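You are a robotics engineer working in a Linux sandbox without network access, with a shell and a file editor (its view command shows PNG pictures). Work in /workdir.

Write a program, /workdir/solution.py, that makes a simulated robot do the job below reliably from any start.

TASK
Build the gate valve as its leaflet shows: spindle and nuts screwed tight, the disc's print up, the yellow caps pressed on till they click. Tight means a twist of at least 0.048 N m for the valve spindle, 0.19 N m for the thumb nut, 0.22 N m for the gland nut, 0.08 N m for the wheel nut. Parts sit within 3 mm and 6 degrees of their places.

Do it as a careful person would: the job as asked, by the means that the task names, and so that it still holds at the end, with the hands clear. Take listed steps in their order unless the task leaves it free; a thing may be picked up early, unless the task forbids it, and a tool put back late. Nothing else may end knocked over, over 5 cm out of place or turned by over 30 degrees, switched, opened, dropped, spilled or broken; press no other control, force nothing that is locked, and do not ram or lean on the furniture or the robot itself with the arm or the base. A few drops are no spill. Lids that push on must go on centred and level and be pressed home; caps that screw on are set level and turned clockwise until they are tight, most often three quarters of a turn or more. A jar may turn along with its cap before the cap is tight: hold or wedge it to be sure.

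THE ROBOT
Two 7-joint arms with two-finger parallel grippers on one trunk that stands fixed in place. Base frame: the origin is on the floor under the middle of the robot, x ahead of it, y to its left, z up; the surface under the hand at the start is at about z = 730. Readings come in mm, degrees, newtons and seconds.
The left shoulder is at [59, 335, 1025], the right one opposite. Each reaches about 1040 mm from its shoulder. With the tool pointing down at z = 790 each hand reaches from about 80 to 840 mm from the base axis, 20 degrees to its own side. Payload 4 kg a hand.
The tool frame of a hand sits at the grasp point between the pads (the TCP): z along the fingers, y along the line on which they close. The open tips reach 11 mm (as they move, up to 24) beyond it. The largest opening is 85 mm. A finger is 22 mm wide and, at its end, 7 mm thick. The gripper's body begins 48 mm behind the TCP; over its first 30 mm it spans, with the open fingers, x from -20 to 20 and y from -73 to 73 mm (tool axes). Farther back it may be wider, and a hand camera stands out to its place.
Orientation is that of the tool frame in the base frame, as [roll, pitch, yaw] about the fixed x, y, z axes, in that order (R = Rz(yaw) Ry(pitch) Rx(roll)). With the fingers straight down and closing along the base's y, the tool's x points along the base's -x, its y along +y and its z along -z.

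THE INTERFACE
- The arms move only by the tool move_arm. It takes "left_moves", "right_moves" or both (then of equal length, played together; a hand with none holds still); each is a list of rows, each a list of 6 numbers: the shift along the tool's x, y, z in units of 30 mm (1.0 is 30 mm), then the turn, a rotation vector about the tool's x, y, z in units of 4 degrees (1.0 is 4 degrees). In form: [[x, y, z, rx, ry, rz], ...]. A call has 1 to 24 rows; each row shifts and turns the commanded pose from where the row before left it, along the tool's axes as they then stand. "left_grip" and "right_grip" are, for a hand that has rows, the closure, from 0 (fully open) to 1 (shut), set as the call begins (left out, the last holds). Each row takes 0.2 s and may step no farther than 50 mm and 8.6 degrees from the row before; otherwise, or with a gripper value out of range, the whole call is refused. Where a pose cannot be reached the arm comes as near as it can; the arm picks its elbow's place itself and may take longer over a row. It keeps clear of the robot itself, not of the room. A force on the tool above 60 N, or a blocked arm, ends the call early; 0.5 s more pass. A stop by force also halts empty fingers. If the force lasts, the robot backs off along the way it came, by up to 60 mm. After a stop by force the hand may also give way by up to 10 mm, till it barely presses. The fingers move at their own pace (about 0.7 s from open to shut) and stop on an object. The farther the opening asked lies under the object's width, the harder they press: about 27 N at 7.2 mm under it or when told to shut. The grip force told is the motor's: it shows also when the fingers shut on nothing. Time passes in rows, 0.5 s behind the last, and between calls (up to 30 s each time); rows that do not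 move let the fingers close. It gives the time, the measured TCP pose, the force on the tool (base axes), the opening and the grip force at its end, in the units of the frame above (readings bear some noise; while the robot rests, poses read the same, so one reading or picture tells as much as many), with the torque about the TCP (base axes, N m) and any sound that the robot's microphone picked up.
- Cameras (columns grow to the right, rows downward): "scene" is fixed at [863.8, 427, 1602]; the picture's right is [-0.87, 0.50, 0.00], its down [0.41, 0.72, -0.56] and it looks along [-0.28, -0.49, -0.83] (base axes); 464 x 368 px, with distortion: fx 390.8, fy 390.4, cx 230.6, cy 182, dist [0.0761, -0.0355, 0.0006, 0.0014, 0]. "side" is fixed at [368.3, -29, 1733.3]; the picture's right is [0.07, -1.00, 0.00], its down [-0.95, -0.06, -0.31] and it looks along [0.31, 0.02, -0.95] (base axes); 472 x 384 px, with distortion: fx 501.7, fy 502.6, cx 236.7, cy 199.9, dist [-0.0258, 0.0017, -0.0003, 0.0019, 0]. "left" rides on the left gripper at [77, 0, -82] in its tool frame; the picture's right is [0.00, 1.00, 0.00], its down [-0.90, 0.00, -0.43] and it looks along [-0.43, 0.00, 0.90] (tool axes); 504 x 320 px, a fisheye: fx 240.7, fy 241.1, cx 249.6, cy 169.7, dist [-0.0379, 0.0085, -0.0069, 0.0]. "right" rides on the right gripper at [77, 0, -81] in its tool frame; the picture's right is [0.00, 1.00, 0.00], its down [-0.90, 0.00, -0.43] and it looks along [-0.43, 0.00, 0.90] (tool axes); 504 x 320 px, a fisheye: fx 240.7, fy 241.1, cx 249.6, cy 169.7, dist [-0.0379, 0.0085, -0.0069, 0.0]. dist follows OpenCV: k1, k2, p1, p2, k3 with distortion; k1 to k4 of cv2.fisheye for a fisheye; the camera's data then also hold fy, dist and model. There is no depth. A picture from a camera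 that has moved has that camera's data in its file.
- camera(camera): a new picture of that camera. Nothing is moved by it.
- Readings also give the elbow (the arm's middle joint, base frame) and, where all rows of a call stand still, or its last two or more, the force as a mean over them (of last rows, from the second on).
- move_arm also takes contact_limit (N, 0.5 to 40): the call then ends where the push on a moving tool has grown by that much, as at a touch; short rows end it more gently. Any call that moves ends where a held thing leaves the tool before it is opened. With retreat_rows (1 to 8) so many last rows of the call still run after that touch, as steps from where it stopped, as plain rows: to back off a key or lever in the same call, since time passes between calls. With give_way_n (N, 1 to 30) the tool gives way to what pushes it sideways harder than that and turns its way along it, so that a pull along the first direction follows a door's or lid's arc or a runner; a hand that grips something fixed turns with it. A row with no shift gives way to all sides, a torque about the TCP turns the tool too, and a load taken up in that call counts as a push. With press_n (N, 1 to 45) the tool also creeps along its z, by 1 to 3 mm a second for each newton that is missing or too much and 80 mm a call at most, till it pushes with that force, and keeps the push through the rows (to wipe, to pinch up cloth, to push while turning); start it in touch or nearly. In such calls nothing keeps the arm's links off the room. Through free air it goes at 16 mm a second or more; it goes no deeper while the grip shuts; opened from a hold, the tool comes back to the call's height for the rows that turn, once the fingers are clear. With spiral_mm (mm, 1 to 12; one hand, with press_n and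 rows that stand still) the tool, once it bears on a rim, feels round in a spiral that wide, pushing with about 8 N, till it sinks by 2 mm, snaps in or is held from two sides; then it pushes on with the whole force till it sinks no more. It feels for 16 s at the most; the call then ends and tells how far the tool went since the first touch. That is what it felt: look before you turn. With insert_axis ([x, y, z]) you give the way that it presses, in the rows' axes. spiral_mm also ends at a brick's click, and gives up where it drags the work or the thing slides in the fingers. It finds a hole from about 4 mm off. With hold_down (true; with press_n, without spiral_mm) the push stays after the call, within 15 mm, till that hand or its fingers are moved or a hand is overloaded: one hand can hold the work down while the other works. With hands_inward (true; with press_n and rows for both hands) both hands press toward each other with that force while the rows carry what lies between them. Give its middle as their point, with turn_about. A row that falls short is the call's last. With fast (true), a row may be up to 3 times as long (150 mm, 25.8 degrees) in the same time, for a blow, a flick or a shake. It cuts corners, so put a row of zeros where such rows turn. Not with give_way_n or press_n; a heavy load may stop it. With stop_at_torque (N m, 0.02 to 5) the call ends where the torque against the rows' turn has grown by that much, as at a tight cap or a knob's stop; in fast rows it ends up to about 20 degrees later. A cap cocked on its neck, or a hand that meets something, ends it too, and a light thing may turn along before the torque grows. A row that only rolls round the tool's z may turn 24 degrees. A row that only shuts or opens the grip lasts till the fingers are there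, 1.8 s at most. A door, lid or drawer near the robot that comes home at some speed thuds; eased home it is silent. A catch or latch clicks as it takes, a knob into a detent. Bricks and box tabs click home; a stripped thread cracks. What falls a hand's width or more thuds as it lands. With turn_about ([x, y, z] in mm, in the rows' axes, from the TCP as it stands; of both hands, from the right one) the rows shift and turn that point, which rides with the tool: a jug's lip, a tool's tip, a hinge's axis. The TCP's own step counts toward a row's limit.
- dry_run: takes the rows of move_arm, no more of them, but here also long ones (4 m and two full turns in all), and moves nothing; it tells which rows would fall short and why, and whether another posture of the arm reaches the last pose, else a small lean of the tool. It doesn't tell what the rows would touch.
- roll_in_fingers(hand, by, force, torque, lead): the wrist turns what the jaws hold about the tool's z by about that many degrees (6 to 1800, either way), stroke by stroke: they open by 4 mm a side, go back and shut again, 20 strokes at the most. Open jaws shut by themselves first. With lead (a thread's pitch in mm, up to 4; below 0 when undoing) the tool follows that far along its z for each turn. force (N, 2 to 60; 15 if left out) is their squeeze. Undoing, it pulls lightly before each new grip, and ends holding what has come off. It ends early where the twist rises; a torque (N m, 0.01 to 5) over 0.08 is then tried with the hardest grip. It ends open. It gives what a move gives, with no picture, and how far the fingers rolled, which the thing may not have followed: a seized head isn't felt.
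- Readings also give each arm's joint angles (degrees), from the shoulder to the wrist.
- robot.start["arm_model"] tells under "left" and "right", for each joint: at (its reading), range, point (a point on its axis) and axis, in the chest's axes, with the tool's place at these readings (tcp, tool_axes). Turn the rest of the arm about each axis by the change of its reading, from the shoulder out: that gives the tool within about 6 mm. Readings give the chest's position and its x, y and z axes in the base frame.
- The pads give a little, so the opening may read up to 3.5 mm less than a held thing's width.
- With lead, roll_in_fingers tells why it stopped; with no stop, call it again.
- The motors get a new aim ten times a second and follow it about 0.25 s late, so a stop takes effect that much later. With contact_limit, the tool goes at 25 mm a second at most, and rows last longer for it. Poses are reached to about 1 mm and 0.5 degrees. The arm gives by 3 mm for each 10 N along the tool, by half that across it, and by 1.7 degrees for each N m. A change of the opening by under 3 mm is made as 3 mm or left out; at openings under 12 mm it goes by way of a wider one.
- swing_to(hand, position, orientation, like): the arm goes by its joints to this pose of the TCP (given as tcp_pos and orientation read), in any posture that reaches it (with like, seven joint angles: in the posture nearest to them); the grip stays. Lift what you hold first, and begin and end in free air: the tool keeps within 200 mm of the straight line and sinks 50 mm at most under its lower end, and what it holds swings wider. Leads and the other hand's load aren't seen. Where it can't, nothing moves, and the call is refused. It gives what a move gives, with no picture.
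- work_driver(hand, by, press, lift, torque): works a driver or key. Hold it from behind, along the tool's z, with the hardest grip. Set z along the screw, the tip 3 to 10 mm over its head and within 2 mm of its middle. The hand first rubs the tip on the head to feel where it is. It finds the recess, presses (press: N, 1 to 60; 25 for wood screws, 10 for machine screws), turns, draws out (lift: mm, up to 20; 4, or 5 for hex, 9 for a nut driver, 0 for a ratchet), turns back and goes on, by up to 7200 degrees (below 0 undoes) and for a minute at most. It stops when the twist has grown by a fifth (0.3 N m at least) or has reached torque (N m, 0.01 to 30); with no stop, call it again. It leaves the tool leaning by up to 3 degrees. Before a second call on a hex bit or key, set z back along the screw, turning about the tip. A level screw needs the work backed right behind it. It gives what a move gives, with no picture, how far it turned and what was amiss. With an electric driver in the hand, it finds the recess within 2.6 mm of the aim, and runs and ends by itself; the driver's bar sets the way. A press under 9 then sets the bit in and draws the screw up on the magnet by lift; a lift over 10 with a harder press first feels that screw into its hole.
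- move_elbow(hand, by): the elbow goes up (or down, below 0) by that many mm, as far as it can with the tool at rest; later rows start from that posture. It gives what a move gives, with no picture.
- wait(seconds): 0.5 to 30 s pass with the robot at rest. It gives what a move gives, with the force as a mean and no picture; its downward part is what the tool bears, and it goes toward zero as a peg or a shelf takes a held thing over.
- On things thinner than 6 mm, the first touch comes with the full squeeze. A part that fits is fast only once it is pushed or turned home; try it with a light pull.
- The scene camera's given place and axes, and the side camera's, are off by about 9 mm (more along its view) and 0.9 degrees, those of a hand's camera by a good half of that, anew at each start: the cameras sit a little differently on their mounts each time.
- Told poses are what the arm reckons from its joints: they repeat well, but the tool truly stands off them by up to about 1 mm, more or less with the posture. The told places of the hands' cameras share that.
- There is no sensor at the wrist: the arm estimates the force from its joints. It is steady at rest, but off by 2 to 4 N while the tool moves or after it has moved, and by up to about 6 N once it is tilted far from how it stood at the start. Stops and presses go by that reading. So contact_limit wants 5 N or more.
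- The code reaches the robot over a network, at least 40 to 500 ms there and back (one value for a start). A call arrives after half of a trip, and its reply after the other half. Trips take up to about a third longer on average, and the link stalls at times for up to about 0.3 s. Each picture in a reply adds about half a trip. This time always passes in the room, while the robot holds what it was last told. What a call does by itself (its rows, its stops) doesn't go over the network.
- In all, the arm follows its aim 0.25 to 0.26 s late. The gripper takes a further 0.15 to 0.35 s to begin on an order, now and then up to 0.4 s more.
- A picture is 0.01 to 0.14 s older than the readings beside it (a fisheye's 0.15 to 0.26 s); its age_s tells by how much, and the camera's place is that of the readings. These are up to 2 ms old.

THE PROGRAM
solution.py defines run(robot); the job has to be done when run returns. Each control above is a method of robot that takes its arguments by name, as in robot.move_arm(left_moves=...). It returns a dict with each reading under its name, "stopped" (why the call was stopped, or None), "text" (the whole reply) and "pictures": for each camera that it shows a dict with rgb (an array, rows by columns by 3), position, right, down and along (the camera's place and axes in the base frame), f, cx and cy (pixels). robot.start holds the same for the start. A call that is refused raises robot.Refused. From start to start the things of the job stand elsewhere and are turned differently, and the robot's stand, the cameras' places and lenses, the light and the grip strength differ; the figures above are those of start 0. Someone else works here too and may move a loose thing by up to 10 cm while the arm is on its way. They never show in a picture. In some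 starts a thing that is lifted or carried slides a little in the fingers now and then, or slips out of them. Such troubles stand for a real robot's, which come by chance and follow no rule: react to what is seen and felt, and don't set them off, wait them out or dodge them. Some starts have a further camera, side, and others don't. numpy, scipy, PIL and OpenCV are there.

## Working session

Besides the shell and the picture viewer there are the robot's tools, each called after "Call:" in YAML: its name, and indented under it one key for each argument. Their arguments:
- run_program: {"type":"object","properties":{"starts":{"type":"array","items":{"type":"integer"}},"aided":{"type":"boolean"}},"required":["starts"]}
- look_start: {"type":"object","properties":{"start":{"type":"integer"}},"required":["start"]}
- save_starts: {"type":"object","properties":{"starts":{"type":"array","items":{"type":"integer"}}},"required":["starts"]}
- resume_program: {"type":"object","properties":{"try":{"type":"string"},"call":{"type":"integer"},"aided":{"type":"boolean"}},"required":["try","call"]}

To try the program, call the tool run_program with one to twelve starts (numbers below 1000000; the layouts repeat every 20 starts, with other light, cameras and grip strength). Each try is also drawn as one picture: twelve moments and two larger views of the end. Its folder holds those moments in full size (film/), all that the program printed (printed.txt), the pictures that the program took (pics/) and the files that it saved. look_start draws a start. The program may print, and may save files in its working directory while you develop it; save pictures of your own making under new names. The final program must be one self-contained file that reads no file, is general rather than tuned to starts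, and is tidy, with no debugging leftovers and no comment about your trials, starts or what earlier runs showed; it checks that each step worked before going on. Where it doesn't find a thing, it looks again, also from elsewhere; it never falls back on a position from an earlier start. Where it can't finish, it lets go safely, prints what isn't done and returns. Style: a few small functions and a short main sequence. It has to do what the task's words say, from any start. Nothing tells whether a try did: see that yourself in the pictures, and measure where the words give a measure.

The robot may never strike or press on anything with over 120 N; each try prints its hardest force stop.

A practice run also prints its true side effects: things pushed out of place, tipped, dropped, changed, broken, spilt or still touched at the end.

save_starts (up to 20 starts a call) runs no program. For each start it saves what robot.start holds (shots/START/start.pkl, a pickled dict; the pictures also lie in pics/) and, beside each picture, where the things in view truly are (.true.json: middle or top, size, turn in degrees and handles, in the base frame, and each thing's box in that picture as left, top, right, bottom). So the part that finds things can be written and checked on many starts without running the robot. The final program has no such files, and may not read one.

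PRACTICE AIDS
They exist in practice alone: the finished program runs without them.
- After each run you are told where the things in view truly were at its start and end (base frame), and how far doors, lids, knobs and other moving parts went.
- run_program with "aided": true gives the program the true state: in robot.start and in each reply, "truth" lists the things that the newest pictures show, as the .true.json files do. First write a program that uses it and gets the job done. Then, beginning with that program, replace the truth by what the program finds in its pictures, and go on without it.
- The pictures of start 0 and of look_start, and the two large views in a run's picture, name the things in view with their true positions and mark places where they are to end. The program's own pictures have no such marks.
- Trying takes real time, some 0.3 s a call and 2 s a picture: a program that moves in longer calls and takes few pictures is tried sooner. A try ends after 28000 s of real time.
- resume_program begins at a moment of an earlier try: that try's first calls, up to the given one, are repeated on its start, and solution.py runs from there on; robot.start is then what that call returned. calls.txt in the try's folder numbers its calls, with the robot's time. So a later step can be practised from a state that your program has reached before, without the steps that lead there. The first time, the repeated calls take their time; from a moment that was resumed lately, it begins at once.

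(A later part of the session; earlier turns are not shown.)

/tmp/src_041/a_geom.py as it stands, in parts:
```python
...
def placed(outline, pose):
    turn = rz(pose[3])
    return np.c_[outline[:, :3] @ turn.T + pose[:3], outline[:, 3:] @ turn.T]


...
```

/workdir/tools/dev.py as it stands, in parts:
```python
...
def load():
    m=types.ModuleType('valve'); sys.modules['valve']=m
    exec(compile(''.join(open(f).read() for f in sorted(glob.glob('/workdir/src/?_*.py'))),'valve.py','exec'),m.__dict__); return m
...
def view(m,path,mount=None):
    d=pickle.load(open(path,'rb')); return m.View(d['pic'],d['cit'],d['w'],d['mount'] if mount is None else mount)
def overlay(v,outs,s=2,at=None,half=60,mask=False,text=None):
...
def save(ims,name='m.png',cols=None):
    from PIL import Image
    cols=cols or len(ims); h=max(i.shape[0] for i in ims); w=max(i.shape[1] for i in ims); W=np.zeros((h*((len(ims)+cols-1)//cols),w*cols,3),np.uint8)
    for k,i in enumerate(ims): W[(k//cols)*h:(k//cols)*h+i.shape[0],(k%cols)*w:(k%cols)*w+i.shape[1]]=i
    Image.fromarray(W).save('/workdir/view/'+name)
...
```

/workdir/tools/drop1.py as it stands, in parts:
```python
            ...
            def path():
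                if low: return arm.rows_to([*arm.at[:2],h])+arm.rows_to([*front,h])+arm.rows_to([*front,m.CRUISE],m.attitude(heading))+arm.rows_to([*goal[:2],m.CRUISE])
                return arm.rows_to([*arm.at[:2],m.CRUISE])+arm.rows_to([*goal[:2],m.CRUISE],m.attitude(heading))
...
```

```bash
cd /workdir; cat src/g_steps.py; cat tools/harness.py; cat tools/bundle.py
```

```text
# ---------------------------------------------------------------- the steps

@dataclass
class Step:
    """A part's way onto the valve, in heights of its foot: it finds its way in at each of its `gates`, is lowered
    to `rest` and ends at `seat`."""
    side: str
    name: str
    fasten: callable
    y: float                                  # along the valve, from the spindle
    gates: tuple
    rest: float
    seat: float
    headings: tuple                           # of the hand
    guide: tuple                              # what shows its place: the outline, its foot's height, its play in yaw
    thread: tuple = None                      # pitch, turning hand, its headings from and to, slow strokes


def see_place(arm, step, heading, outline, foot, swing=0):
    """Looks down on a step's place with the hand as it will work there. Gives the view and the outline's pose."""
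    for above in (10, 30):
        arm.travel(arm.on_valve(step.y, max(step.gates[-1], STUD_TOP) + above), heading, 45)
        view = arm.look()
        pose, support = search(view, outline, arm.on_valve(step.y, foot), 4, swing)
        if support > 0.4:
            return view, fit([view], BODY, pose, 'xyzw')[0] if outline is BODY else pose
    raise Trouble(f'the place for the {step.name} is not as it should be')


def take_aim(arm, step, heading):
    """Gives a part's way onto the valve: by what lies there, and by the end of the rod where that shows."""
    view, centre = see_place(arm, step, heading, *step.guide)
    way = np.array([[*centre[:2], z, centre[3]] for z in (*step.gates, step.rest)])
    if step.y:
        end, contrast = bright_spot(view, way[0], 3.0, 2.5)
        if contrast > 25:
            way[:, :2] = end[:2]
    elif step.gates[0] == SPINDLE_TOP:
        if step.gates[-1] < SPINDLE_TOP:
            arm.play(arm.rows_to(way[0, :3] + 10 * UP) + STILL)
            view = arm.look()
        end, contrast = bright_spot(view, way[0], 1.9, 2.5 if step.seat > STUD_TOP else 8)
        if contrast > 30:
            way[way[:, 2] > 890, :2] = end[:2]
    return way


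def put_on(arm, part, step):
    """Fetches a part and lowers it to its rest, still held. Gives the place of its axis."""
    if part.name in ('thrust washer', 'bonnet'):
        right_spindle(arm)
    arm.point = pinch_at(part.width)
    ways = {heading: take_aim(arm, step, heading) for heading in step.headings}
    heading = fetch(arm, part, step.headings)
    way = ways[heading]
    if part.name == 'wedge':                  # it leans in its tray, and so in the fingers
        way[:, 0] -= 2.3, 0.5
    carry(arm, part)
    heading = see_in_hand(arm, heading + way[0, 3] * part.keyed, way[0, 3])
    heading = feel_down(arm, way, heading)
    if part.name == 'gasket' and arm.load:    # it tips where a stud has missed its hole
        see_in_hand(arm, heading, way[0, 3], most_tip=4)
    arm.parts.remove(part)
    return arm.valve if part.name == 'spindle' else way[-1]


def let_go(arm, part):
    arm.grip(part.width + 12)
    arm.point = pinch_at(part.width)


def check_seat(arm, part, step):
    """Sees from above that a part lies on its seat."""
    seat = arm.on_valve(step.y, step.seat)
    for above, aside in ((12, 0), (40, -20)):
        height = max(step.gates[0], step.seat + part.height, STUD_TOP) + above
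        arm.play(arm.rows_to([*arm.at[:2], height]) + arm.rows_to([seat[0] + aside, seat[1], height]))
        if search(arm.look(), part.outline, seat, 3, min(part.swing, 30))[1] > (0.55 if part.swing == 90 else 0.35):
            return
    raise Trouble(f'the {part.name} is not seen on its seat')


def lay(arms, part, step, axis):
    let_go(arms[step.side], part)
    check_seat(arms[step.side], part, step)


def pack(arms, part, step, axis):
    """Lets a ring drop into the bonnet's neck, and pushes it in if it has stuck at the rim."""
    arm = arms[step.side]
    let_go(arm, part)
    if all(touch(arm, np.r_[axis[:2], NECK_TOP], heading, force=12) > NECK_TOP + 3 for heading in (-27, -90, 0, -60)):
        raise Trouble(f'the {part.name} sticks out of the neck')


def snap(arms, part, step, axis):
    """Presses a cap on till it clicks."""
    arm = arms[step.side]
    clicked = False
    for _ in range(5):
        arm.move(np.r_[axis[:2], (arm.aim[0] + arm.aim[1] @ arm.point)[2] - 3], pace=0.5)
        if clicked := bool(arm.heard):
            break
    let_go(arm, part)
    top = touch(arm, np.r_[axis[:2], step.seat + part.height], arm.heading, 0, 9 if clicked else 25)
    if not clicked and top > step.seat + part.height + 1:
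        print(f'the {part.name} did not click')
    arm.grip(30)
    arm.point = pinch_at(part.width)
    check_seat(arm, part, step)


def screw(arms, part, step, axis):
    """Turns a part down its thread, feels that it is down, and tightens it till the pads slip."""
    arm = arms[step.side]
    pitch, side, sweep, slow = step.thread
    if side == step.side:
        arm.move(arm.at - 0.3 * UP, sweep[1])
    let_go(arm, part)
    if side != step.side:
        arm.park()
        arm = arms[side]
        arm.point = pinch_at(part.width)
        axis = see_place(arm, step, np.mean(sweep), part.outline, step.rest)[1]
        arm.grip(part.width + 9)
    foot, sink = step.rest, pitch * (sweep[0] - sweep[1]) / 360
    face = step.seat + (28 if part.name == 'spindle' else part.height)
    for _ in range(3):
        arm.move([*axis[:2], arm.at[2]], sweep[0])
        arm.move([*axis[:2], foot + part.grip], pace=10)
        arm.trim([*axis[:2], foot + part.grip], sweep[0])
        for _ in range(int((foot - step.seat) / sink - 0.5)):
            stroke(arm, part, np.r_[axis[:2], foot + part.grip], sweep, min(sink, foot - step.seat))
            foot = max(foot - sink, step.seat)
        foot += touch(arm, np.r_[axis[:2], face], np.mean(sweep)) - face
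        arm.grip(part.width + 9)
        arm.point = pinch_at(part.width)
        if foot < step.seat + 2:
            break
    else:
        raise Trouble(f'the {part.name} does not go down its thread')
    centre = np.r_[axis[:2], step.seat + part.grip]
    arm.move([*axis[:2], max(arm.at[2], centre[2])], sweep[0])
    arm.move(centre, pace=10)
    arm.trim(centre, sweep[0])
    for _ in range(slow + 3):
        slow -= stroke(arm, part, centre, sweep, slow=True)
        if not slow:
            return
    raise Trouble(f'the fingers keep losing the {part.name}')


ON_STUD, ON_SPINDLE = (STUD_TOP,), (SPINDLE_TOP,)
LEAFLET = [
    Step('left', 'wedge', lay, 0, (807,), 750, 750, (-27,), (BODY, TABLE)),
    Step('left', 'spindle', screw, 0, (824,), 814, 806, (0,), (WEDGE, 750), (2.0, 'left', (25, -80), 3)),
    Step('left', 'gasket', lay, 0, ON_STUD, 838, 807.5, (-90,), (BODY, TABLE)),
    Step('left', 'thrust washer', lay, 0, ON_SPINDLE, 860, 834, (-27,), (GASKET, 807.5)),
    Step('left', 'bonnet', lay, 0, (SPINDLE_TOP, 897.5, STUD_TOP), 810.5, 810.5, (-27,), (GASKET, 807.5)),
    Step('right', 'washer 1', lay, STUD_Y, ON_STUD, 830, 820, (-18,), (placed(FLANGE, (0, -STUD_Y, 0, 0)), 810.5)),
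    Step('right', 'washer 2', lay, -STUD_Y, ON_STUD, 830, 820, (45,), (placed(FLANGE, (0, STUD_Y, 0, 0)), 810.5)),
    Step('right', 'thumb nut 1', screw, STUD_Y, ON_STUD, 829.5, 822, (-18,), (arc(8.8, 2), 820), (1.25, 'left', (-8, -93), 7)),
    Step('right', 'thumb nut 2', screw, -STUD_Y, ON_STUD, 829.5, 822, (90,), (arc(8.8, 2), 820), (1.25, 'right', (90, 8), 7)),
    Step('right', 'cap 1', snap, STUD_Y, ON_STUD, 840, 838.5, (-18,), (THUMB_NUT, 822)),
    Step('right', 'cap 2', snap, -STUD_Y, ON_STUD, 840, 838.5, (45,), (THUMB_NUT, 822)),
    *[Step('left', f'packing ring {k}', pack, 0, ON_SPINDLE, 879.5, 846 + 6 * k, (-27,), (NECK, 810.5)) for k in (1, 2, 3)],
    Step('right', 'gland', lay, 0, ON_SPINDLE, 870, 869.5, (20,), (NECK, 810.5)),
    Step('right', 'gland nut', screw, 0, ON_SPINDLE, 872.5, 866.5, (90,), (GLAND, 869.5), (1.5, 'right', (90, -15), 5)),
    Step('right', 'handwheel', lay, 0, ON_SPINDLE, 899.7, 899.7, (30, 90), (GLAND_NUT, 866.5)),
    Step('right', 'disc', lay, 0, ON_SPINDLE, 915.5, 909, (20,), (WHEEL, 900, 30)),
    Step('right', 'wheel nut', screw, 0, ON_SPINDLE, 917, 911, (90,), (DISC, 909), (1.0, 'right', (90, -15), 6))]


def do(arms, step):
    """One step of the leaflet, begun afresh where it fails."""
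    arm = arms[step.side]
    part = next(p for p in arm.parts if p.name == step.name)
    for other in arms.values():
        if other is not arm:
            other.park()
    for attempts_left in reversed(range(6)):
        try:
            axis = put_on(arm, part, step)
            break
        except Trouble as trouble:
            print(f'{trouble}; trying again' if attempts_left else trouble)
            put_back(arm)
    else:
        raise Trouble(f'the {part.name} could not be put on')
    step.fasten(arms, part, step, axis)


def run(robot):
    arms = {side: Arm(robot, side, parts) for side, parts in make_kit().items()}
    to_do = list(LEAFLET)
    try:
        for side in ('right', 'left'):
            for arm in arms.values():
                arm.park()
            survey(arms[side])
        while to_do:
            do(arms, to_do[0])
            to_do.pop(0)
    except (Trouble, robot.Refused) as trouble:
        print(f'Stopped: {trouble}. Not done: {", ".join(step.name for step in to_do)}.')
    for arm in arms.values():
        if not arm.parked:
            with suppress(Trouble, robot.Refused):
                put_back(arm)
                arm.park()
"""runs the sources with logging; RESUME=(run dir, step index) continues from a checkpoint"""
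import sys; sys.path.insert(0,'/workdir/tools')
import dev,pickle,traceback,numpy as np,shutil,glob
GO_ON=True; DROP={}; SEED=0
def instrument(m,robot):
    out=open('trace.txt','w',buffering=1)
    def say(*a): print(f'#{robot.n} t{robot.t:.0f}',*a,file=out)
    m.print=lambda *a:(print(f'#{robot.n}',*a),say('PRINT',*a))
    dev.keep(m,robot)
    def wrap(owner,name,show):
        f=getattr(owner,name)
        def g(*a,**k):
            r=f(*a,**k)
            try: s=show(r,*a,**k)
            except Exception as e: s=f'(log error {e})'
            if s: say(name,s)
            return r
        setattr(owner,name,g)
    who=lambda:sys._getframe(3).f_code.co_name
    wrap(m,'search',lambda r,v,o,p,*a:f'{who()} v{v.n} d{r[0]-np.array(p,float)} s{r[1]:.2f}')
    wrap(m,'fit',lambda r,v,o,p,*a:f'v{v[0].n} d{r[0]-np.array(p,float)} s{r[1]:.2f}' if who() in('see_in_hand','check_level') else '')
    wrap(m,'fit_tipped',lambda r,v,part,p:f'v{v.n} d{r[0]-p} tip{r[1]:.1f} s{r[2]:.2f}')
    wrap(m,'bright_spot',lambda r,v,p,*a:f'v{v.n} d{r[0][:2]-p[:2]} c{r[1]:.0f}')
    places=m.likely_places
    def logged_places(arm,part):
        for pose in places(arm,part): say('place',part.name,pose); yield pose
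    m.likely_places=logged_places
    carry=m.carry; rng=np.random.default_rng(int(abs(robot.start['left_tcp_pos'][0])*10)+SEED); done=set()
    def dropping(arm,part):
        if part.name in done or rng.random()>=DROP.get(part.name.rstrip(' 123'),DROP.get('',0)): done.add(part.name); return carry(arm,part)
        done.add(part.name); play=arm.play; got=[]; aim=arm.aim
        arm.play=lambda rows,*a,**k:got.extend(rows); arm.settle=lambda *a:None; carry(arm,part); del arm.play,arm.settle
        k=int(rng.integers(0,len(got)+1)); g={arm.side+'_grip':float(1-min(part.width+12,85)/85)}
        if k: robot.move_arm(**{arm.side+'_moves':got[:k]})
        arm.read(robot.move_arm(**{arm.side+'_moves':(got[k:k+3] or m.STILL)},**g)); arm.settle(1.0); say('DROPPED',part.name,arm.at)
        arm.move(arm.at+60*m.UP,opening=0)
    m.carry=dropping
    wrap(m,'calibrate',lambda r,a,*x:f'{r} mount{a.mount} tray{a.tray} valve{a.valve}')
    wrap(m,'touch',lambda r,a,at,*x,**k:f'{r-at[2]:+.1f} {a.heard}')
    wrap(m,'fetch',lambda r,a,p,*x:f'{p.name} w{a.opening} h{a.heading:.0f} point{a.point} later{r}')
    wrap(m.Arm,'lower',lambda r,a,g,*x,**k:f'{who()} z{r:.1f} ({r-g[2]:+.1f}) xy{a.at[:2]-np.array(g[:2])} F{np.array(a.reply[a.side+"_force"])}'+(' STOP' if a.reply['stopped'] else '') if who()!='approach' and (who()!='fetch' or a.reply['stopped']) else '')
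    look=m.Arm.look
    def spy(arm):
        v=look(arm)
        if robot.truth: pickle.dump(robot.truth,open(f't{robot.n:04d}.pkl','wb'))
        return v
    m.Arm.look=spy
    do=m.do
    def logged(arms,step):
        k=m.LEAFLET.index(step) if step in m.LEAFLET else -1; k=ALL.index(step)
        rs=[a.robot for a in arms.values()]
        for a in arms.values(): a.robot=None; a.reply={q:v for q,v in a.reply.items() if q!='pictures'}
        pickle.dump((robot.n,arms),open(f'ck{k:02d}.pkl','wb'))
        for a in arms.values(): a.robot=robot
        say(f'==== {k} {step.name}')
        try: do(arms,step)
        except m.Trouble as e:
            if not GO_ON or k<5: raise
            m.print('FAILED',step.name,e)
            for a in arms.values():
                if not a.parked: m.put_back(a)
    ALL=list(m.LEAFLET); m.do=logged
    return say
def main(robot,resume=None,upto=None):
    m=dev.load(); robot=dev.Spy(robot); say=instrument(m,robot)
    open('src.py','w').write(''.join(open(f).read() for f in sorted(glob.glob('/workdir/src/?_*.py'))))
    if upto is not None: m.LEAFLET=m.LEAFLET[:upto]
    try:
        if resume is None: m.run(robot)
        else:
            robot.n,arms=pickle.load(open(f'/workdir/runs/{resume[0]}/ck{resume[1]:02d}.pkl','rb'))
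            for a in arms.values(): a.robot=robot
            try:
                for s in m.LEAFLET[resume[1]:]: m.do(arms,s)
            except m.Trouble as e: m.print('Stopped',e)
            for a in arms.values():
                if not a.parked: m.put_back(a); a.park()
    except Exception: traceback.print_exc(file=sys.stdout)
    print(f'end #{robot.n} t{robot.t:.0f}')
"""writes solution.py: 'final' = the plain sources; 'logged' = the sources with the harness, in one file"""
import sys,glob,re
src='\n\n'.join(open(f).read().strip('\n')+'\n' for f in sorted(glob.glob('/workdir/src/?_*.py')))
if sys.argv[1]=='final': out=src
else:
    dev=open('/workdir/tools/dev.py').read().split('def view(')[0]
    dev=re.sub(r"compile\(''.join.*?'valve.py'","compile(SOURCE,'valve.py'",dev)
    har=open('/workdir/tools/harness.py').read().split('\n',3)[3].replace('dev.','')
    har=re.sub(r"open\('src.py','w'\).write\(.*\)\n","open('src.py','w').write(SOURCE)\n",har)
    out="SOURCE=r'''"+src+"'''\n"+dev+'import traceback\n'+har+'def run(robot): main(robot)\n'
open('/workdir/solution.py','w').write(out)
```

```bash
cd /workdir; cat tools/dev.py; ls runs/043_start78 | head -50; grep -n "====" runs/043_start78/trace.txt; sed -n 1,110p runs/043_start78/trace.txt | cut -c1-170
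```

```text
"""development harness: loads the sources, logs calls, keeps pictures and checkpoints"""
import sys,pickle,time,glob,os,types
import numpy as np
def load():
    m=types.ModuleType('valve'); sys.modules['valve']=m
    exec(compile(''.join(open(f).read() for f in sorted(glob.glob('/workdir/src/?_*.py'))),'valve.py','exec'),m.__dict__); return m
np.set_printoptions(suppress=True,precision=2,linewidth=170)
def odd(r): return [l[:230] for l in r['text'].split('\n') if l and not l.startswith(('left','right','chest','time','force stops','stops so far'))]
class Spy:
    def __init__(s,robot,n0=0): s.r=robot; s.start=robot.start; s.Refused=robot.Refused; s.n=n0; s.t=robot.start.get('time_s',0); s.log=open('log.txt','w',buffering=1); s.truth=None
    def __getattr__(s,k):
        if k.startswith('__'): raise AttributeError(k)
        f=getattr(s.r,k)
        def call(**a):
            try: r=f(**a)
            except s.Refused as e: s.n+=1; print(s.n,'REFUSED',k,str(e)[:200]); raise
            s.n+=1; s.t=r.get('time_s',s.t)
            if 'truth' in r: s.truth=r['truth']
            h=a.get('hand') or ('left' if 'left_moves' in a else 'right')
            if k!='camera':
                g=lambda q,n=1:' '.join(f'{v:.{n}f}' for v in r[h+'_'+q])
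                opt={q:(round(v,2) if isinstance(v,float) else v) for q,v in a.items() if q not in('left_moves','right_moves','hand','position','orientation','like','insert_axis')}
                print(s.n,f"t{s.t:.1f}",k,h,len(a.get(h+'_moves',[])),opt,'p',g('tcp_pos'),'o',g('orientation'),'F',g('force'),'T',g('torque',2),'w',r[h+'_gripper_width'],'g',r[h+'_gripper_force'],'q',g('joint angles',0),*odd(r),file=s.log)
            else: print(s.n,'camera',a['camera'],file=s.log)
            return r
        return call
def keep(m,robot):
    """saves every view as v###.pkl"""
    look=m.Arm.look
    def spy(arm):
        v=look(arm); v.n=robot.n; pickle.dump(dict(pic=v.lens,cit=arm.camera_in_tool,w=arm.opening,mount=arm.mount,side=arm.side),open(f'v{robot.n:04d}.pkl','wb')); return v
    m.Arm.look=spy
def view(m,path,mount=None):
    d=pickle.load(open(path,'rb')); return m.View(d['pic'],d['cit'],d['w'],d['mount'] if mount is None else mount)
def overlay(v,outs,s=2,at=None,half=60,mask=False,text=None):
    import cv2
    im=v.rgb.astype(np.uint8).copy()
    if mask: im[v.clear==0]=im[v.clear==0]//2+np.array([0,0,90],np.uint8)
    im=cv2.resize(im,None,fx=s,fy=s,interpolation=cv2.INTER_CUBIC)
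    for o in outs:
        for u in v.project(o[:,:3]): cv2.circle(im,(int((u[0]+.5)*s),int((u[1]+.5)*s)),1,(0,255,0),-1)
    if at is not None:
        u=v.project(np.array([at[:3]],float))[0]; im=cv2.getRectSubPix(im,(2*half*s,2*half*s),(float((u[0]+.5)*s),float((u[1]+.5)*s)))
    if text: cv2.putText(im,text,(2,12),0,0.45,(255,0,255),1)
    return im
def save(ims,name='m.png',cols=None):
    from PIL import Image
    cols=cols or len(ims); h=max(i.shape[0] for i in ims); w=max(i.shape[1] for i in ims); W=np.zeros((h*((len(ims)+cols-1)//cols),w*cols,3),np.uint8)
    for k,i in enumerate(ims): W[(k//cols)*h:(k//cols)*h+i.shape[0],(k%cols)*w:(k%cols)*w+i.shape[1]]=i
    Image.fromarray(W).save('/workdir/view/'+name)
def checkpoint(robot,arms,name):
    rs=[a.robot for a in arms]
    for a in arms: a.robot=None; a.reply={k:v for k,v in a.reply.items() if k!='pictures'}
    pickle.dump((robot.n,arms),open(f'ck_{name}.pkl','wb'))
    for a,r in zip(arms,rs): a.robot=r
    print(f'== {name}: call {robot.n} t{robot.t:.0f}')
def restore(robot,path):
    n,arms=pickle.load(open('/workdir/runs/'+path,'rb')); robot.n=n
    for a in arms: a.robot=robot
    return arms
def truth(robot,*names):
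    r=robot.camera(camera='scene'); print('   truth',[(t['name'][-8:],*[int(c) for c in t['centre']],int(t['yaw']),t['tilt']) for t in r.get('truth',[]) if t['name'] in names and abs(t['centre'][0]-740)<40 and abs(t['centre'][1]+20)<90])
def st(A,tag):
    print(f"{tag} #{A.robot.n} t{A.robot.t:.0f} at{A.at} F{A.force} T{A.torque} w{A.opening}",*odd(A.reply))
calls.txt
ck00.pkl
ck01.pkl
film
film.png
log.txt
pics
printed.txt
solution.py
src.py
trace.txt
v0010.pkl
v0013.pkl
v0016.pkl
v0019.pkl
v0022.pkl
v0029.pkl
v0032.pkl
v0035.pkl
v0038.pkl
v0041.pkl
v0045.pkl
v0050.pkl
v0057.pkl
v0061.pkl
v0068.pkl
v0072.pkl
v0077.pkl
v0095.pkl
v0100.pkl
7:#41 t84 ==== 0 wedge
17:#68 t135 ==== 1 spindle
#10 t27 search survey v10 d[-13.11   3.35   0.    11.7 ] s0.87
#22 t50 search survey v22 d[ 2.32  6.25  0.   -0.01] s0.81
#22 t50 calibrate True mount[ 4.66  0.39 -3.37 -0.16  0.49 -0.13] tray[ 645.59 -269.19  748.     11.82] valve[739.97 -19.52 730.    -0.05]
#29 t62 search survey v29 d[ 11.77 -21.73   0.   -18.39] s0.73
#41 t84 search survey v41 d[ 0.99 -8.01  0.    0.75] s0.50
#41 t84 calibrate True mount[-2.96 -1.58  5.03 -0.06 -0.54 -0.17] tray[672.91 249.65 748.   -18.18] valve[740.55 -20.07 730.    -0.08]
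#41 t84 ==== 0 wedge
#45 t91 search see_place v45 d[-0.81  0.2   0.    0.  ] s0.86
#45 t91 place wedge [767.51 276.47 747.5  -18.18]
#50 t101 search approach v50 d[-0.15 -0.01  0.    0.  ] s0.87
#55 t110 fetch wedge w18.4 h-45 point[-46.49   0.    72.15] later-27
#57 t114 fit v57 d[ 0.   -0.31  0.    0.  ] s0.85
#61 t121 fit v61 d[0.25 0.16 0.   0.  ] s0.76
#64 t126 lower descend z802.8 (+0.8) xy[ 0.68 -0.57] F[ 0.3  1.7 -2.9]
#65 t131 lower descend z749.4 (+1.4) xy[-0.27 -0.67] F[2.5 0.5 0.8]
#68 t135 search check_seat v68 d[-1.11 -0.11  0.    0.  ] s0.93
#68 t135 ==== 1 spindle
#72 t141 search see_place v72 d[-1.21 -0.36  0.    0.  ] s0.96
#72 t141 place spindle [752.11 218.38 748.   -18.18]
#77 t150 search approach v77 d[-0.4  -0.66  0.    0.  ] s0.72
#82 t161 fetch spindle w6.8 h-18 point[-58.45  -0.    86.69] later0
#83 t163 PRINT the spindle has slid in the fingers; trying again
#89 t182 lower put_back z762.8 (+15.8) xy[ 1.51 -0.36] F[2.3 0.6 0.3] STOP
#95 t190 search see_place v95 d[-1.23 -0.67  0.    0.  ] s0.93
#95 t190 place spindle [751.71 217.72 748.   -18.18]
#100 t200 search approach v100 d[-1.06  0.83  0.    0.  ] s0.86
#105 t211 fetch spindle w9.9 h-18 point[-57.26  -0.    87.09] later0
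#112 t223 lower descend z822.6 (+3.6) xy[ 1.14 -0.19] F[1.7 2.3 4.2]
#115 t228 lower ease_in z822.8 (+4.7) xy[ 1.53 -0.  ] F[2.  0.9 3.9]
#118 t232 lower ease_in z822.8 (+4.7) xy[ 2.03 -0.17] F[0.8 1.5 4.1]
#121 t236 lower ease_in z822.9 (+4.7) xy[ 1.73 -1.14] F[2.2 0.9 2.9]
#124 t241 lower ease_in z823.1 (+4.9) xy[ 1.97 -0.16] F[2.3 2.9 2.2]
#127 t245 lower ease_in z823.0 (+4.8) xy[ 1.5  -0.09] F[2.9 1.5 2.3]
#130 t250 lower ease_in z823.0 (+4.8) xy[ 1.7  -0.13] F[ 1.6 -0.1  3.5]
#133 t254 lower ease_in z823.1 (+4.9) xy[ 1.12 -0.58] F[2.1 2.3 2.8]
#136 t258 lower ease_in z823.0 (+4.8) xy[2.2  0.06] F[1.5 2.4 3.6]
#139 t263 lower ease_in z823.0 (+4.8) xy[ 2.12 -0.35] F[3.1 0.9 2.3]
#142 t267 lower ease_in z823.1 (+4.9) xy[ 1.82 -0.46] F[1.9 1.6 3.1]
#145 t272 lower ease_in z822.9 (+4.7) xy[ 1.92 -0.35] F[2.9 0.7 3.5]
#148 t276 lower ease_in z823.1 (+4.9) xy[ 2.3  -1.17] F[2.2 1.7 4.6]
#151 t280 lower ease_in z823.3 (+5.1) xy[ 2.2  -0.91] F[3.6 0.3 1.3]
#154 t285 lower ease_in z823.1 (+4.9) xy[1.4  0.21] F[1.8 0.8 3.7]
#157 t289 lower ease_in z823.3 (+5.1) xy[ 2.22 -0.22] F[1.1 1.6 3.7]
#160 t293 lower ease_in z823.0 (+4.9) xy[ 1.54 -0.42] F[1.1 1.4 1.7]
#163 t298 lower ease_in z823.1 (+4.9) xy[ 1.62 -0.65] F[2.4 2.2 1.9]
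#166 t302 lower ease_in z823.4 (+5.2) xy[ 1.72 -0.44] F[2.5 2.  2.5]
#169 t306 lower ease_in z823.5 (+5.4) xy[ 1.94 -0.45] F[1.7 1.9 1.6]
#172 t310 lower ease_in z823.5 (+5.3) xy[ 1.58 -1.15] F[2.3 2.2 3.7]
#175 t315 lower ease_in z823.7 (+5.5) xy[ 1.78 -1.04] F[2.7 1.5 2.5]
#178 t319 lower ease_in z823.8 (+5.6) xy[ 1.88 -0.94] F[0.6 3.5 5.1]
#178 t319 PRINT the spindle does not go on; trying again
#182 t332 PRINT Stopped: the left arm was stopped. Not done: spindle, gasket, thrust washer, bonnet, washer 1, washer 2, thumb nut 1, thumb nut 2, cap 1, cap 2, packing r
#190 t351 lower put_back z796.1 (+49.1) xy[ 8.61 -1.72] F[ 2.2  2.2 -0.4] STOP
```

```bash
cd /workdir; grep -n "==== 8" -A60 runs/043_start81/trace.txt | cut -c1-170; nproc; ls start0 start0/pics; ls tools
```

```text
100:#426 t939 ==== 8 thumb nut 2
101-#433 t955 search see_place v433 d[-0.6  0.   0.   0. ] s0.65
102-#433 t955 bright_spot v433 d[0. 0.] c45
103-#433 t955 place thumb nut 2 [ 757.53 -250.04  748.     -0.56]
104-#438 t966 search approach v438 d[ 0.55 -0.16  0.    0.  ] s0.94
105-#442 t971 PRINT the fingers missed the thumb nut 2; trying again
106-#448 t981 search see_place v448 d[-1.2  0.8  0.   0. ] s0.65
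107-#448 t981 bright_spot v448 d[ 0.2 -0.2] c48
108-#448 t981 place thumb nut 2 [ 758.07 -250.2   748.     -0.56]
109-#453 t990 search approach v453 d[-2.66 -4.15  0.    0.  ] s0.13
110-#457 t995 place thumb nut 2 [ 689.35 -237.66  748.      0.  ]
111-#462 t1003 search approach v462 d[-0.21 -0.58  0.    0.  ] s0.94
112-#467 t1010 fetch thumb nut 2 w24.9 h20 point[-11.38   0.    26.4 ] later90
113-#468 t1012 PRINT the thumb nut 2 slipped out of the fingers; trying again
114-#474 t1022 search see_place v474 d[-1.32  0.24  0.    0.  ] s0.73
115-#474 t1022 bright_spot v474 d[0.4 0.2] c41
116-#474 t1022 place thumb nut 2 [ 689.14 -238.24  748.      0.  ]
117-#479 t1031 search approach v479 d[-6.69 -5.    0.    0.  ] s0.08
118-#483 t1037 place thumb nut 2 [643.61 -13.11 730.     0.  ]
119-#488 t1045 search approach v488 d[1.03 0.48 0.   0.  ] s0.63
120-#512 t1076 PRINT the thumb nut 2 was not found standing within reach; trying again
121-#518 t1086 search see_place v518 d[-1.34 -0.2   0.    0.  ] s0.88
122-#518 t1086 bright_spot v518 d[0.8 0.2] c46
123-#518 t1086 place thumb nut 2 [ 689.14 -238.24  748.      0.  ]
124-#523 t1096 search approach v523 d[-6.54 -4.26  0.    0.  ] s0.12
125-#527 t1102 place thumb nut 2 [643.75 -12.92 730.     0.  ]
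126-#532 t1109 search approach v532 d[ 1.15 -0.01  0.    0.  ] s0.63
127-#556 t1140 PRINT the thumb nut 2 was not found standing within reach; trying again
128-#562 t1148 search see_place v562 d[-0.92 -0.07  0.    0.  ] s0.85
129-#562 t1148 bright_spot v562 d[0.2 0.2] c46
130-#562 t1148 place thumb nut 2 [ 689.14 -238.24  748.      0.  ]
131-#567 t1158 search approach v567 d[ 0.35 -4.31  0.    0.  ] s0.08
132-#571 t1164 place thumb nut 2 [643.74 -12.95 730.     0.  ]
133-#576 t1172 search approach v576 d[ 0.89 -0.36  0.    0.  ] s0.60
134-#600 t1205 PRINT the thumb nut 2 was not found standing within reach; trying again
135-#606 t1213 search see_place v606 d[-1.19  0.44  0.    0.  ] s0.65
136-#606 t1213 bright_spot v606 d[0.2 0. ] c45
137-#606 t1213 place thumb nut 2 [ 689.14 -238.24  748.      0.  ]
138-#611 t1223 search approach v611 d[ 0.89 -4.27  0.    0.  ] s0.10
139-#615 t1228 place thumb nut 2 [643.85 -13.03 730.     0.  ]
140-#620 t1236 search approach v620 d[ 0.7  -0.03  0.    0.  ] s0.60
141-#644 t1267 place thumb nut 2 [ 570.69 -102.48  730.      0.  ]
142-#649 t1275 search approach v649 d[-1.49 -2.03  0.    0.  ] s0.46
143-#649 t1275 PRINT the thumb nut 2 was not found standing within reach
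144-#651 t1279 PRINT FAILED thumb nut 2 the thumb nut 2 could not be put on
145-#653 t1282 ==== 9 cap 1
146-#657 t1288 search see_place v657 d[-0.19 -0.28  0.    0.  ] s0.92
147-#657 t1288 bright_spot v657 d[-0.4  0. ] c83
148-#657 t1288 place cap 1 [ 702.   -303.5   748.     -0.56]
149-#662 t1298 search approach v662 d[ 0.07 -0.41  0.    0.  ] s1.00
150-#667 t1305 fetch cap 1 w14.8 h45 point[-11.48  -0.    27.09] later-18
151-#669 t1307 fit v669 d[ 1.25 -0.16  0.    0.  ] s1.00
152-#673 t1313 fit v673 d[-0.03  0.1   0.    0.  ] s0.97
153-#676 t1317 lower descend z841.2 (+0.2) xy[-0.22  0.74] F[ 0.7  1.3 -0.3]
154-#677 t1318 lower descend z841.1 (+3.1) xy[-0.12  0.74] F[0.3 1.8 2.5]
155-#684 t1331 lower touch z854.6 (+4.3) xy[0.4  0.37] F[-2.4 -3.2  6. ]
156-#685 t1331 touch +1.1 
157-#688 t1334 search check_seat v688 d[-0.92  0.18  0.    0.  ] s1.00
158-#688 t1334 ==== 10 cap 2
159-#692 t1341 search see_place v692 d[-0.11 -1.45  0.    0.  ] s0.48
160-#692 t1341 bright_spot v692 d[0.  1.4] c85
2
start0:
pics

start0/pics:
000_left.json
000_left.png
000_right.json
000_right.png
000_scene.json
000_scene.png
000_side.json
000_side.png
__pycache__
bundle.py
carry.py
dev.py
drop1.py
ex.py
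explib.py
fit.py
fk.py
geo.py
hand.py
harness.py
leaf.py
m1.py
m2.py
m3.py
m4.py
m5.py
m6.py
mock.py
mont.py
par.pkl
par2.pkl
probes.py
seg.py
sh.py
slides.py
strokes.py
t10.py
t8.py
t9.py
tip2.py
tip3.py
tips.py
tr.py
tv1.py
tv2.py
tv3.py
tv4.py
tv5.py
tv6.py
tv7.py
zoom.py
```

```bash
cd /workdir; cat > /tmp/a.py <<'E'
import sys; sys.path.insert(0,'tools')
import dev,numpy as np
m=dev.load()
ims=[]
for n,p in ((462,[689.1,-238.2,748,0]),(488,[644.6,-12.6,730,0]),(532,[644.9,-12.9,730,0])):
    v=dev.view(m,f'runs/043_start81/v{n:04d}.pkl'); p=np.array(p,float)
    ims.append(dev.overlay(v,[],s=5,at=p[:3]+[0,0,10],half=40)); ims.append(dev.overlay(v,[m.placed(m.THUMB_NUT,p)],s=5,at=p[:3]+[0,0,10],half=40))
dev.save(ims[::2]+ims[1::2],cols=3)
E
python3 /tmp/a.py; sed -n 76,118p runs/043_start78/log.txt | cut -c1-250; sed -n 176,195p runs/043_start78/log.txt | cut -c1-300
```

```text
76 t149.8 move_arm left 9 {'contact_limit': 15} p 744.6 221.3 902.0 o 179.8 -38.0 -18.1 F 2.8 -0.6 0.6 T -0.14 0.48 -0.29 w 22.8 g 0.0 q 2 40 -6 91 -19 13 30
77 camera left
78 t151.3 move_arm left 1 {} p 744.5 220.2 902.7 o 179.8 -38.0 -18.1 F 2.8 1.4 0.3 T -0.46 0.51 -0.52 w 22.8 g 0.2 q 2 40 -6 91 -19 13 30
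79 t154.6 move_arm left 12 {'contact_limit': 12} p 744.8 220.3 857.2 o 179.8 -38.0 -18.1 F 1.8 0.5 -0.6 T -0.23 0.26 -0.16 w 22.8 g 0.1 q -0 44 -9 93 -19 7 32
80 t156.0 move_arm left 3 {'contact_limit': 9} p 744.5 219.5 851.6 o 179.8 -37.9 -18.1 F 1.3 0.1 0.2 T -0.19 0.24 -0.23 w 22.8 g 0.1 q -0 45 -10 93 -19 6 32
81 t157.6 move_arm left 1 {'left_grip': 1.0} p 744.7 219.8 852.3 o 179.8 -38.0 -18.1 F 1.3 0.4 0.4 T -0.21 0.22 -0.25 w 9.9 g 43.5 q -0 45 -10 93 -19 6 32
82 t161.1 move_arm left 10 {} p 744.3 219.5 888.8 o 179.8 -38.0 -18.1 F 2.0 1.1 -2.7 T -0.34 0.14 -0.60 w 6.8 g 43.5 q 1 41 -7 92 -19 11 30
83 t163.2 move_arm left 6 {} p 633.6 36.6 931.8 o 179.9 -38.0 -18.1 F 1.4 0.8 -0.9 T -0.38 0.46 -0.39 w 6.8 g 43.6 q 45 32 21 100 -16 12 2
84 t168.4 move_arm left 22 {} p 633.7 36.4 1039.5 o 180.0 -38.0 -18.1 F 2.4 1.6 -0.4 T -0.31 0.43 -0.39 w 6.8 g 43.7 q 50 25 28 91 -11 29 -2
85 t171.5 move_arm left 7 {} p 745.2 218.5 1090.6 o 180.0 -38.0 -18.1 F 1.2 1.4 -3.1 T -0.50 0.09 -0.26 w 6.8 g 43.8 q 17 28 19 74 -26 44 28
86 t173.9 swing_to left 0 {} p 744.9 219.6 1089.0 o -180.0 -37.8 -18.2 F 2.3 1.6 -0.9 T -0.56 0.38 -0.43 w 6.8 g 43.6 q 10 28 8 73 -18 43 23
87 t175.9 move_arm left 6 {} p 744.6 220.3 892.5 o -179.9 -37.8 -18.2 F 1.6 0.0 0.3 T -0.17 0.35 -0.27 w 6.8 g 43.6 q 3 40 -4 91 -24 12 35
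88 t180.5 move_arm left 21 {'contact_limit': 9} p 746.2 220.2 867.1 o -179.9 -37.9 -18.2 F 0.3 1.7 0.9 T -0.34 0.14 -0.41 w 6.8 g 43.7 q 1 43 -7 92 -24 8 36 stopped in row 19 (left hand): the force on the tool changed by as much as was asked; the com
89 t182.4 move_arm left 8 {'contact_limit': 9} p 745.5 219.6 867.0 o -179.8 -38.4 -18.3 F 2.3 0.6 0.3 T -0.43 0.38 -0.35 w 6.8 g 43.7 q 1 43 -8 93 -24 7 36 stopped in row 5 (left hand): the force on the tool changed by as much as was asked; the comma
90 t184.0 move_arm left 1 {'left_grip': 0.74} p 745.0 220.0 867.1 o 180.0 -37.9 -18.2 F 3.4 2.9 0.6 T -0.47 0.56 -0.49 w 22.1 g 0.1 q 1 43 -7 92 -24 8 36
91 t185.6 move_arm left 4 {} p 744.4 220.3 1004.0 o 180.0 -37.8 -18.1 F 3.0 2.9 0.6 T -0.55 0.52 -0.46 w 22.1 g 0.1 q 8 32 3 83 -20 29 27
92 t187.6 move_arm left 6 {} p 733.3 -19.6 1003.5 o -179.8 -38.1 0.0 F 4.7 3.7 0.3 T -0.61 0.66 -0.58 w 22.1 g 0.0 q 52 47 37 62 -9 44 -29
93 t188.8 swing_to left 0 {} p 732.8 -20.1 1003.9 o 179.9 -38.3 0.0 F 3.7 0.6 -0.4 T -0.27 0.55 -0.09 w 22.1 g 0.0 q 52 47 37 62 -9 43 -28
94 t190.4 move_arm left 4 {'left_grip': 0.47} p 733.1 -20.1 875.3 o -180.0 -38.1 0.0 F 1.1 0.2 -0.6 T -0.27 0.18 -0.28 w 44.9 g 0.0 q 53 55 35 72 -10 27 -31
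95 camera left
96 t194.3 move_arm left 9 {} p 744.4 219.1 1003.6 o -180.0 -37.9 -18.1 F 2.5 -0.5 -1.0 T -0.20 0.30 -0.08 w 44.9 g 0.0 q 7 32 2 84 -18 29 25
97 t196.3 swing_to left 0 {} p 744.5 220.1 1003.4 o -180.0 -37.9 -18.1 F 2.3 0.3 0.9 T -0.37 0.41 -0.38 w 44.9 g 0.1 q 5 32 -0 84 -16 28 24
98 t197.8 move_arm left 3 {'left_grip': 0.73} p 744.9 220.8 945.5 o -180.0 -37.9 -18.1 F 2.4 1.5 1.9 T -0.17 0.61 -0.45 w 22.8 g 0.1 q 3 36 -4 88 -17 20 26
99 t200.4 move_arm left 9 {'contact_limit': 15} p 743.9 220.4 901.2 o -180.0 -37.9 -18.1 F 1.8 1.9 -1.6 T -0.58 0.34 -0.23 w 22.8 g 0.0 q 2 40 -6 91 -17 13 28
100 camera left
101 t202.0 move_arm left 1 {} p 742.9 220.6 901.2 o -180.0 -37.9 -18.1 F 1.7 1.6 0.6 T -0.44 0.34 -0.42 w 22.8 g 0.0 q 2 40 -6 91 -17 13 28
102 t205.2 move_arm left 12 {'contact_limit': 12} p 742.4 220.8 856.6 o -180.0 -37.9 -18.1 F 0.9 1.6 1.1 T -0.46 0.41 -0.26 w 22.8 g 0.2 q -0 44 -9 93 -17 6 30
103 t206.6 move_arm left 3 {'contact_limit': 9} p 742.5 220.7 851.6 o -180.0 -37.9 -18.1 F 3.0 1.0 0.4 T -0.41 0.41 -0.19 w 22.8 g 0.0 q -0 45 -10 93 -17 6 30
104 t208.2 move_arm left 1 {'left_grip': 1.0} p 742.6 220.7 851.9 o -180.0 -37.9 -18.1 F 3.2 1.2 0.4 T -0.43 0.39 -0.20 w 9.9 g 43.6 q -0 45 -10 93 -17 6 30
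105 t211.0 move_arm left 10 {} p 742.8 221.4 888.5 o -180.0 -37.9 -18.1 F 2.1 1.1 0.1 T -0.57 0.32 -0.44 w 9.9 g 43.5 q 1 41 -8 92 -17 11 28
106 t213.1 move_arm left 6 {} p 632.0 37.6 932.3 o -180.0 -37.9 -18.1 F 0.8 0.6 -0.5 T -0.26 0.27 -0.25 w 9.9 g 43.8 q 44 32 20 100 -15 12 1
107 t215.4 move_arm left 7 {} p 730.6 -19.7 1089.3 o 180.0 -38.2 -0.2 F 2.1 2.1 -2.0 T -0.47 0.27 -0.50 w 9.9 g 43.9 q 51 44 39 51 -10 57 -26
108 t216.8 swing_to left 0 {} p 731.3 -20.7 1089.1 o 180.0 -38.1 -0.2 F 3.0 1.7 -0.5 T -0.40 0.53 -0.28 w 9.9 g 44.0 q 48 43 32 50 -3 57 -30
109 t218.8 move_arm left 5 {} p 730.7 -20.4 935.6 o -179.9 -38.0 -0.3 F 4.6 0.7 -0.6 T -0.23 0.56 -0.16 w 9.9 g 43.5 q 51 49 31 68 -3 34 -34
110 t219.8 move_arm left 1 {} p 731.2 -20.9 931.0 o 180.0 -38.0 -0.2 F 0.3 2.8 -0.1 T -0.51 0.09 -0.37 w 9.9 g 43.9 q 51 50 31 69 -3 34 -34
111 t220.8 move_arm left 1 {} p 731.2 -20.8 930.6 o -179.9 -38.0 -0.3 F -0.2 3.1 0.1 T -0.54 0.05 -0.48 w 9.9 g 43.7 q 51 50 31 69 -3 34 -34
112 t223.3 move_arm left 8 {'contact_limit': 9} p 731.6 -20.9 926.5 o 180.0 -38.2 -0.2 F 1.7 2.3 4.2 T -0.35 0.46 -0.28 w 9.9 g 44.4 q 51 50 31 69 -3 33 -34
113 t224.3 move_arm left 1 {} p 730.0 -20.1 926.9 o -179.9 -38.0 -1.8 F 3.2 1.9 -3.1 T -0.39 0.53 -0.39 w 9.9 g 44.1 q 50 49 30 70 -3 32 -32
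114 t225.3 move_arm left 1 {} p 731.5 -20.5 929.1 o -179.9 -37.9 -2.3 F 1.6 2.0 -3.7 T -0.33 0.49 -0.53 w 9.9 g 43.8 q 50 49 29 70 -3 32 -32
115 t227.5 move_arm left 7 {'contact_limit': 9} p 732.0 -20.4 926.7 o 180.0 -38.2 -2.2 F 2.0 0.9 3.9 T -0.35 0.47 -0.26 w 9.9 g 43.9 q 50 49 30 70 -3 31 -32
116 t228.7 move_arm left 1 {} p 730.8 -21.4 928.9 o -179.9 -38.0 1.8 F 2.2 1.7 -1.4 T -0.33 0.69 -0.40 w 9.9 g 44.1 q 52 51 33 68 -3 35 -36
117 t229.8 move_arm left 1 {} p 731.1 -21.1 929.4 o -180.0 -38.0 1.9 F 2.9 1.7 -1.6 T -0.31 0.68 -0.37 w 9.9 g 43.5 q 52 51 32 68 -3 35 -36
118 t232.2 move_arm left 8 {'contact_limit': 9} p 732.5 -21.2 926.7 o 180.0 -38.2 1.9 F 0.8 1.5 4.1 T -0.36 0.42 -0.24 w 9.9 g 43.8 q 52 51 32 68 -3 35 -37
176 t315.8 move_arm left 1 {} p 733.1 -23.9 930.3 o 179.7 -38.1 0.2 F 1.5 1.1 -2.0 T -0.32 0.56 -0.38 w 9.9 g 43.7 q 51 50 30 68 -3 34 -35
177 t316.7 move_arm left 1 {} p 733.6 -24.7 930.4 o 179.9 -38.4 0.0 F 1.0 2.2 -3.0 T -0.25 0.37 -0.39 w 9.9 g 43.5 q 51 50 31 68 -2 34 -35
178 t318.9 move_arm left 7 {'contact_limit': 9} p 733.8 -24.7 927.6 o 179.7 -38.5 0.1 F 0.6 3.5 5.1 T -0.48 0.60 -0.43 w 9.9 g 43.8 q 51 50 31 68 -2 33 -35
179 t324.6 move_arm left 24 {} p 734.1 -24.8 1040.2 o 179.7 -38.0 0.1 F 2.5 1.6 -4.3 T -0.40 0.41 -0.58 w 9.9 g 43.8 q 49 45 30 56 -2 50 -32
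180 t327.8 move_arm left 8 {} p 742.3 220.5 1091.3 o -179.9 -37.9 -18.4 F 2.5 2.4 -5.2 T -0.56 0.25 -0.54 w 9.9 g 44.2 q 11 28 8 74 -18 43 24
181 t329.7 swing_to left 0 {} p 742.4 221.4 1088.4 o -179.9 -37.9 -18.4 F 2.2 2.3 -3.6 T -0.40 0.31 -0.35 w 9.9 g 44.1 q 9 28 6 74 -17 42 23
182 t332.3 move_arm left 6 {} p 752.9 219.1 927.6 o -179.1 -41.5 -18.8 F 5.3 -0.5 -0.8 T -0.28 0.84 -0.41 w 9.5 g 43.5 q 2 38 -6 92 -22 11 34 stopped in row 6 (left hand): the arm was blocked; the commanded pose is now the measured one
183 t337.5 move_arm left 22 {} p 753.2 220.1 1035.8 o -178.9 -41.6 -18.9 F 3.2 1.8 -4.9 T -0.54 0.27 -0.60 w 9.5 g 43.9 q 6 30 1 83 -19 27 27
184 t338.9 move_arm left 3 {} p 743.4 222.5 1087.8 o 179.9 -38.2 -18.2 F 1.9 0.1 -1.9 T -0.05 0.46 -0.30 w 9.5 g 43.6 q 8 28 4 74 -16 41 22
185 t340.0 swing_to left 0 {} p 742.5 221.1 1088.7 o 179.9 -38.3 -18.2 F 1.6 0.4 -3.2 T -0.29 0.33 -0.33 w 9.5 g 43.9 q 8 28 4 75 -16 41 22
186 t342.0 move_arm left 6 {} p 745.9 221.3 903.5 o -180.0 -38.7 -18.2 F 2.7 0.1 10.8 T -0.39 0.58 -0.28 w 9.5 g 43.1 q 1 40 -6 91 -20 12 32
187 t344.3 move_arm left 24 {'contact_limit': 9} p 748.4 220.1 902.3 o -179.8 -39.8 -18.3 F 1.9 1.0 1.7 T -0.36 0.51 -0.32 w 9.5 g 44.3 q 1 40 -8 92 -20 10 32 stopped in row 8 (left hand): the force on the tool changed by as much as was asked; the commanded pose now lies on the row's line, as far al
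188 t346.4 move_arm left 24 {'contact_limit': 9} p 748.2 219.9 901.3 o -179.8 -39.6 -18.4 F 0.3 0.9 0.0 T -0.25 0.39 -0.13 w 9.5 g 43.6 q 1 40 -8 92 -20 10 32 stopped in row 7 (left hand): the force on the tool changed by as much as was asked; the commanded pose now lies on the row's line, as far al
189 t348.6 move_arm left 24 {'contact_limit': 9} p 749.0 219.8 900.2 o -179.7 -39.8 -18.4 F 2.9 2.9 -3.4 T -0.58 0.41 -0.50 w 9.5 g 43.8 q 1 40 -8 92 -20 10 32 stopped in row 7 (left hand): the force on the tool changed by as much as was asked; the commanded pose now lies on the row's line, as far a
190 t350.6 move_arm left 24 {'contact_limit': 9} p 748.3 220.0 899.7 o -179.7 -39.6 -18.4 F 2.2 2.2 -0.4 T -0.34 0.66 -0.41 w 9.5 g 43.4 q 1 40 -8 92 -20 10 32 stopped in row 6 (left hand): the force on the tool changed by as much as was asked; the commanded pose now lies on the row's line, as far a
191 t352.0 move_arm left 1 {'left_grip': 0.74} p 748.3 220.2 900.8 o -179.8 -39.8 -18.3 F 1.5 0.2 1.4 T -0.23 0.42 -0.20 w 22.1 g 0.1 q 0 40 -8 92 -20 10 32
192 t354.2 move_arm left 3 {} p 749.7 219.5 1003.8 o -179.8 -39.8 -18.3 F 0.2 1.6 -0.1 T -0.49 0.14 -0.30 w 21.8 g 0.0 q 5 32 -1 85 -18 26 26
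193 t356.4 move_arm left 6 {} p 513.7 338.8 999.4 o 179.5 -39.3 0.2 F 2.5 0.5 0.6 T -0.11 0.49 -0.26 w 21.8 g 0.0 q 4 3 8 128 -15 10 17
194 t358.0 swing_to left 0 {} p 513.0 340.5 1003.0 o 179.7 -38.1 0.1 F 3.0 0.4 -0.3 T -0.20 0.61 -0.23 w 21.8 g 0.0 q 5 2 9 127 -12 13 14
195 t359.2 move_arm left 2 {} p 512.9 340.4 1002.9 o 179.7 -38.1 0.0 F 3.0 0.4 -0.3 T -0.20 0.61 -0.23 w 21.8 g 0.1 q 5 2 9 127 -12 13 14
```

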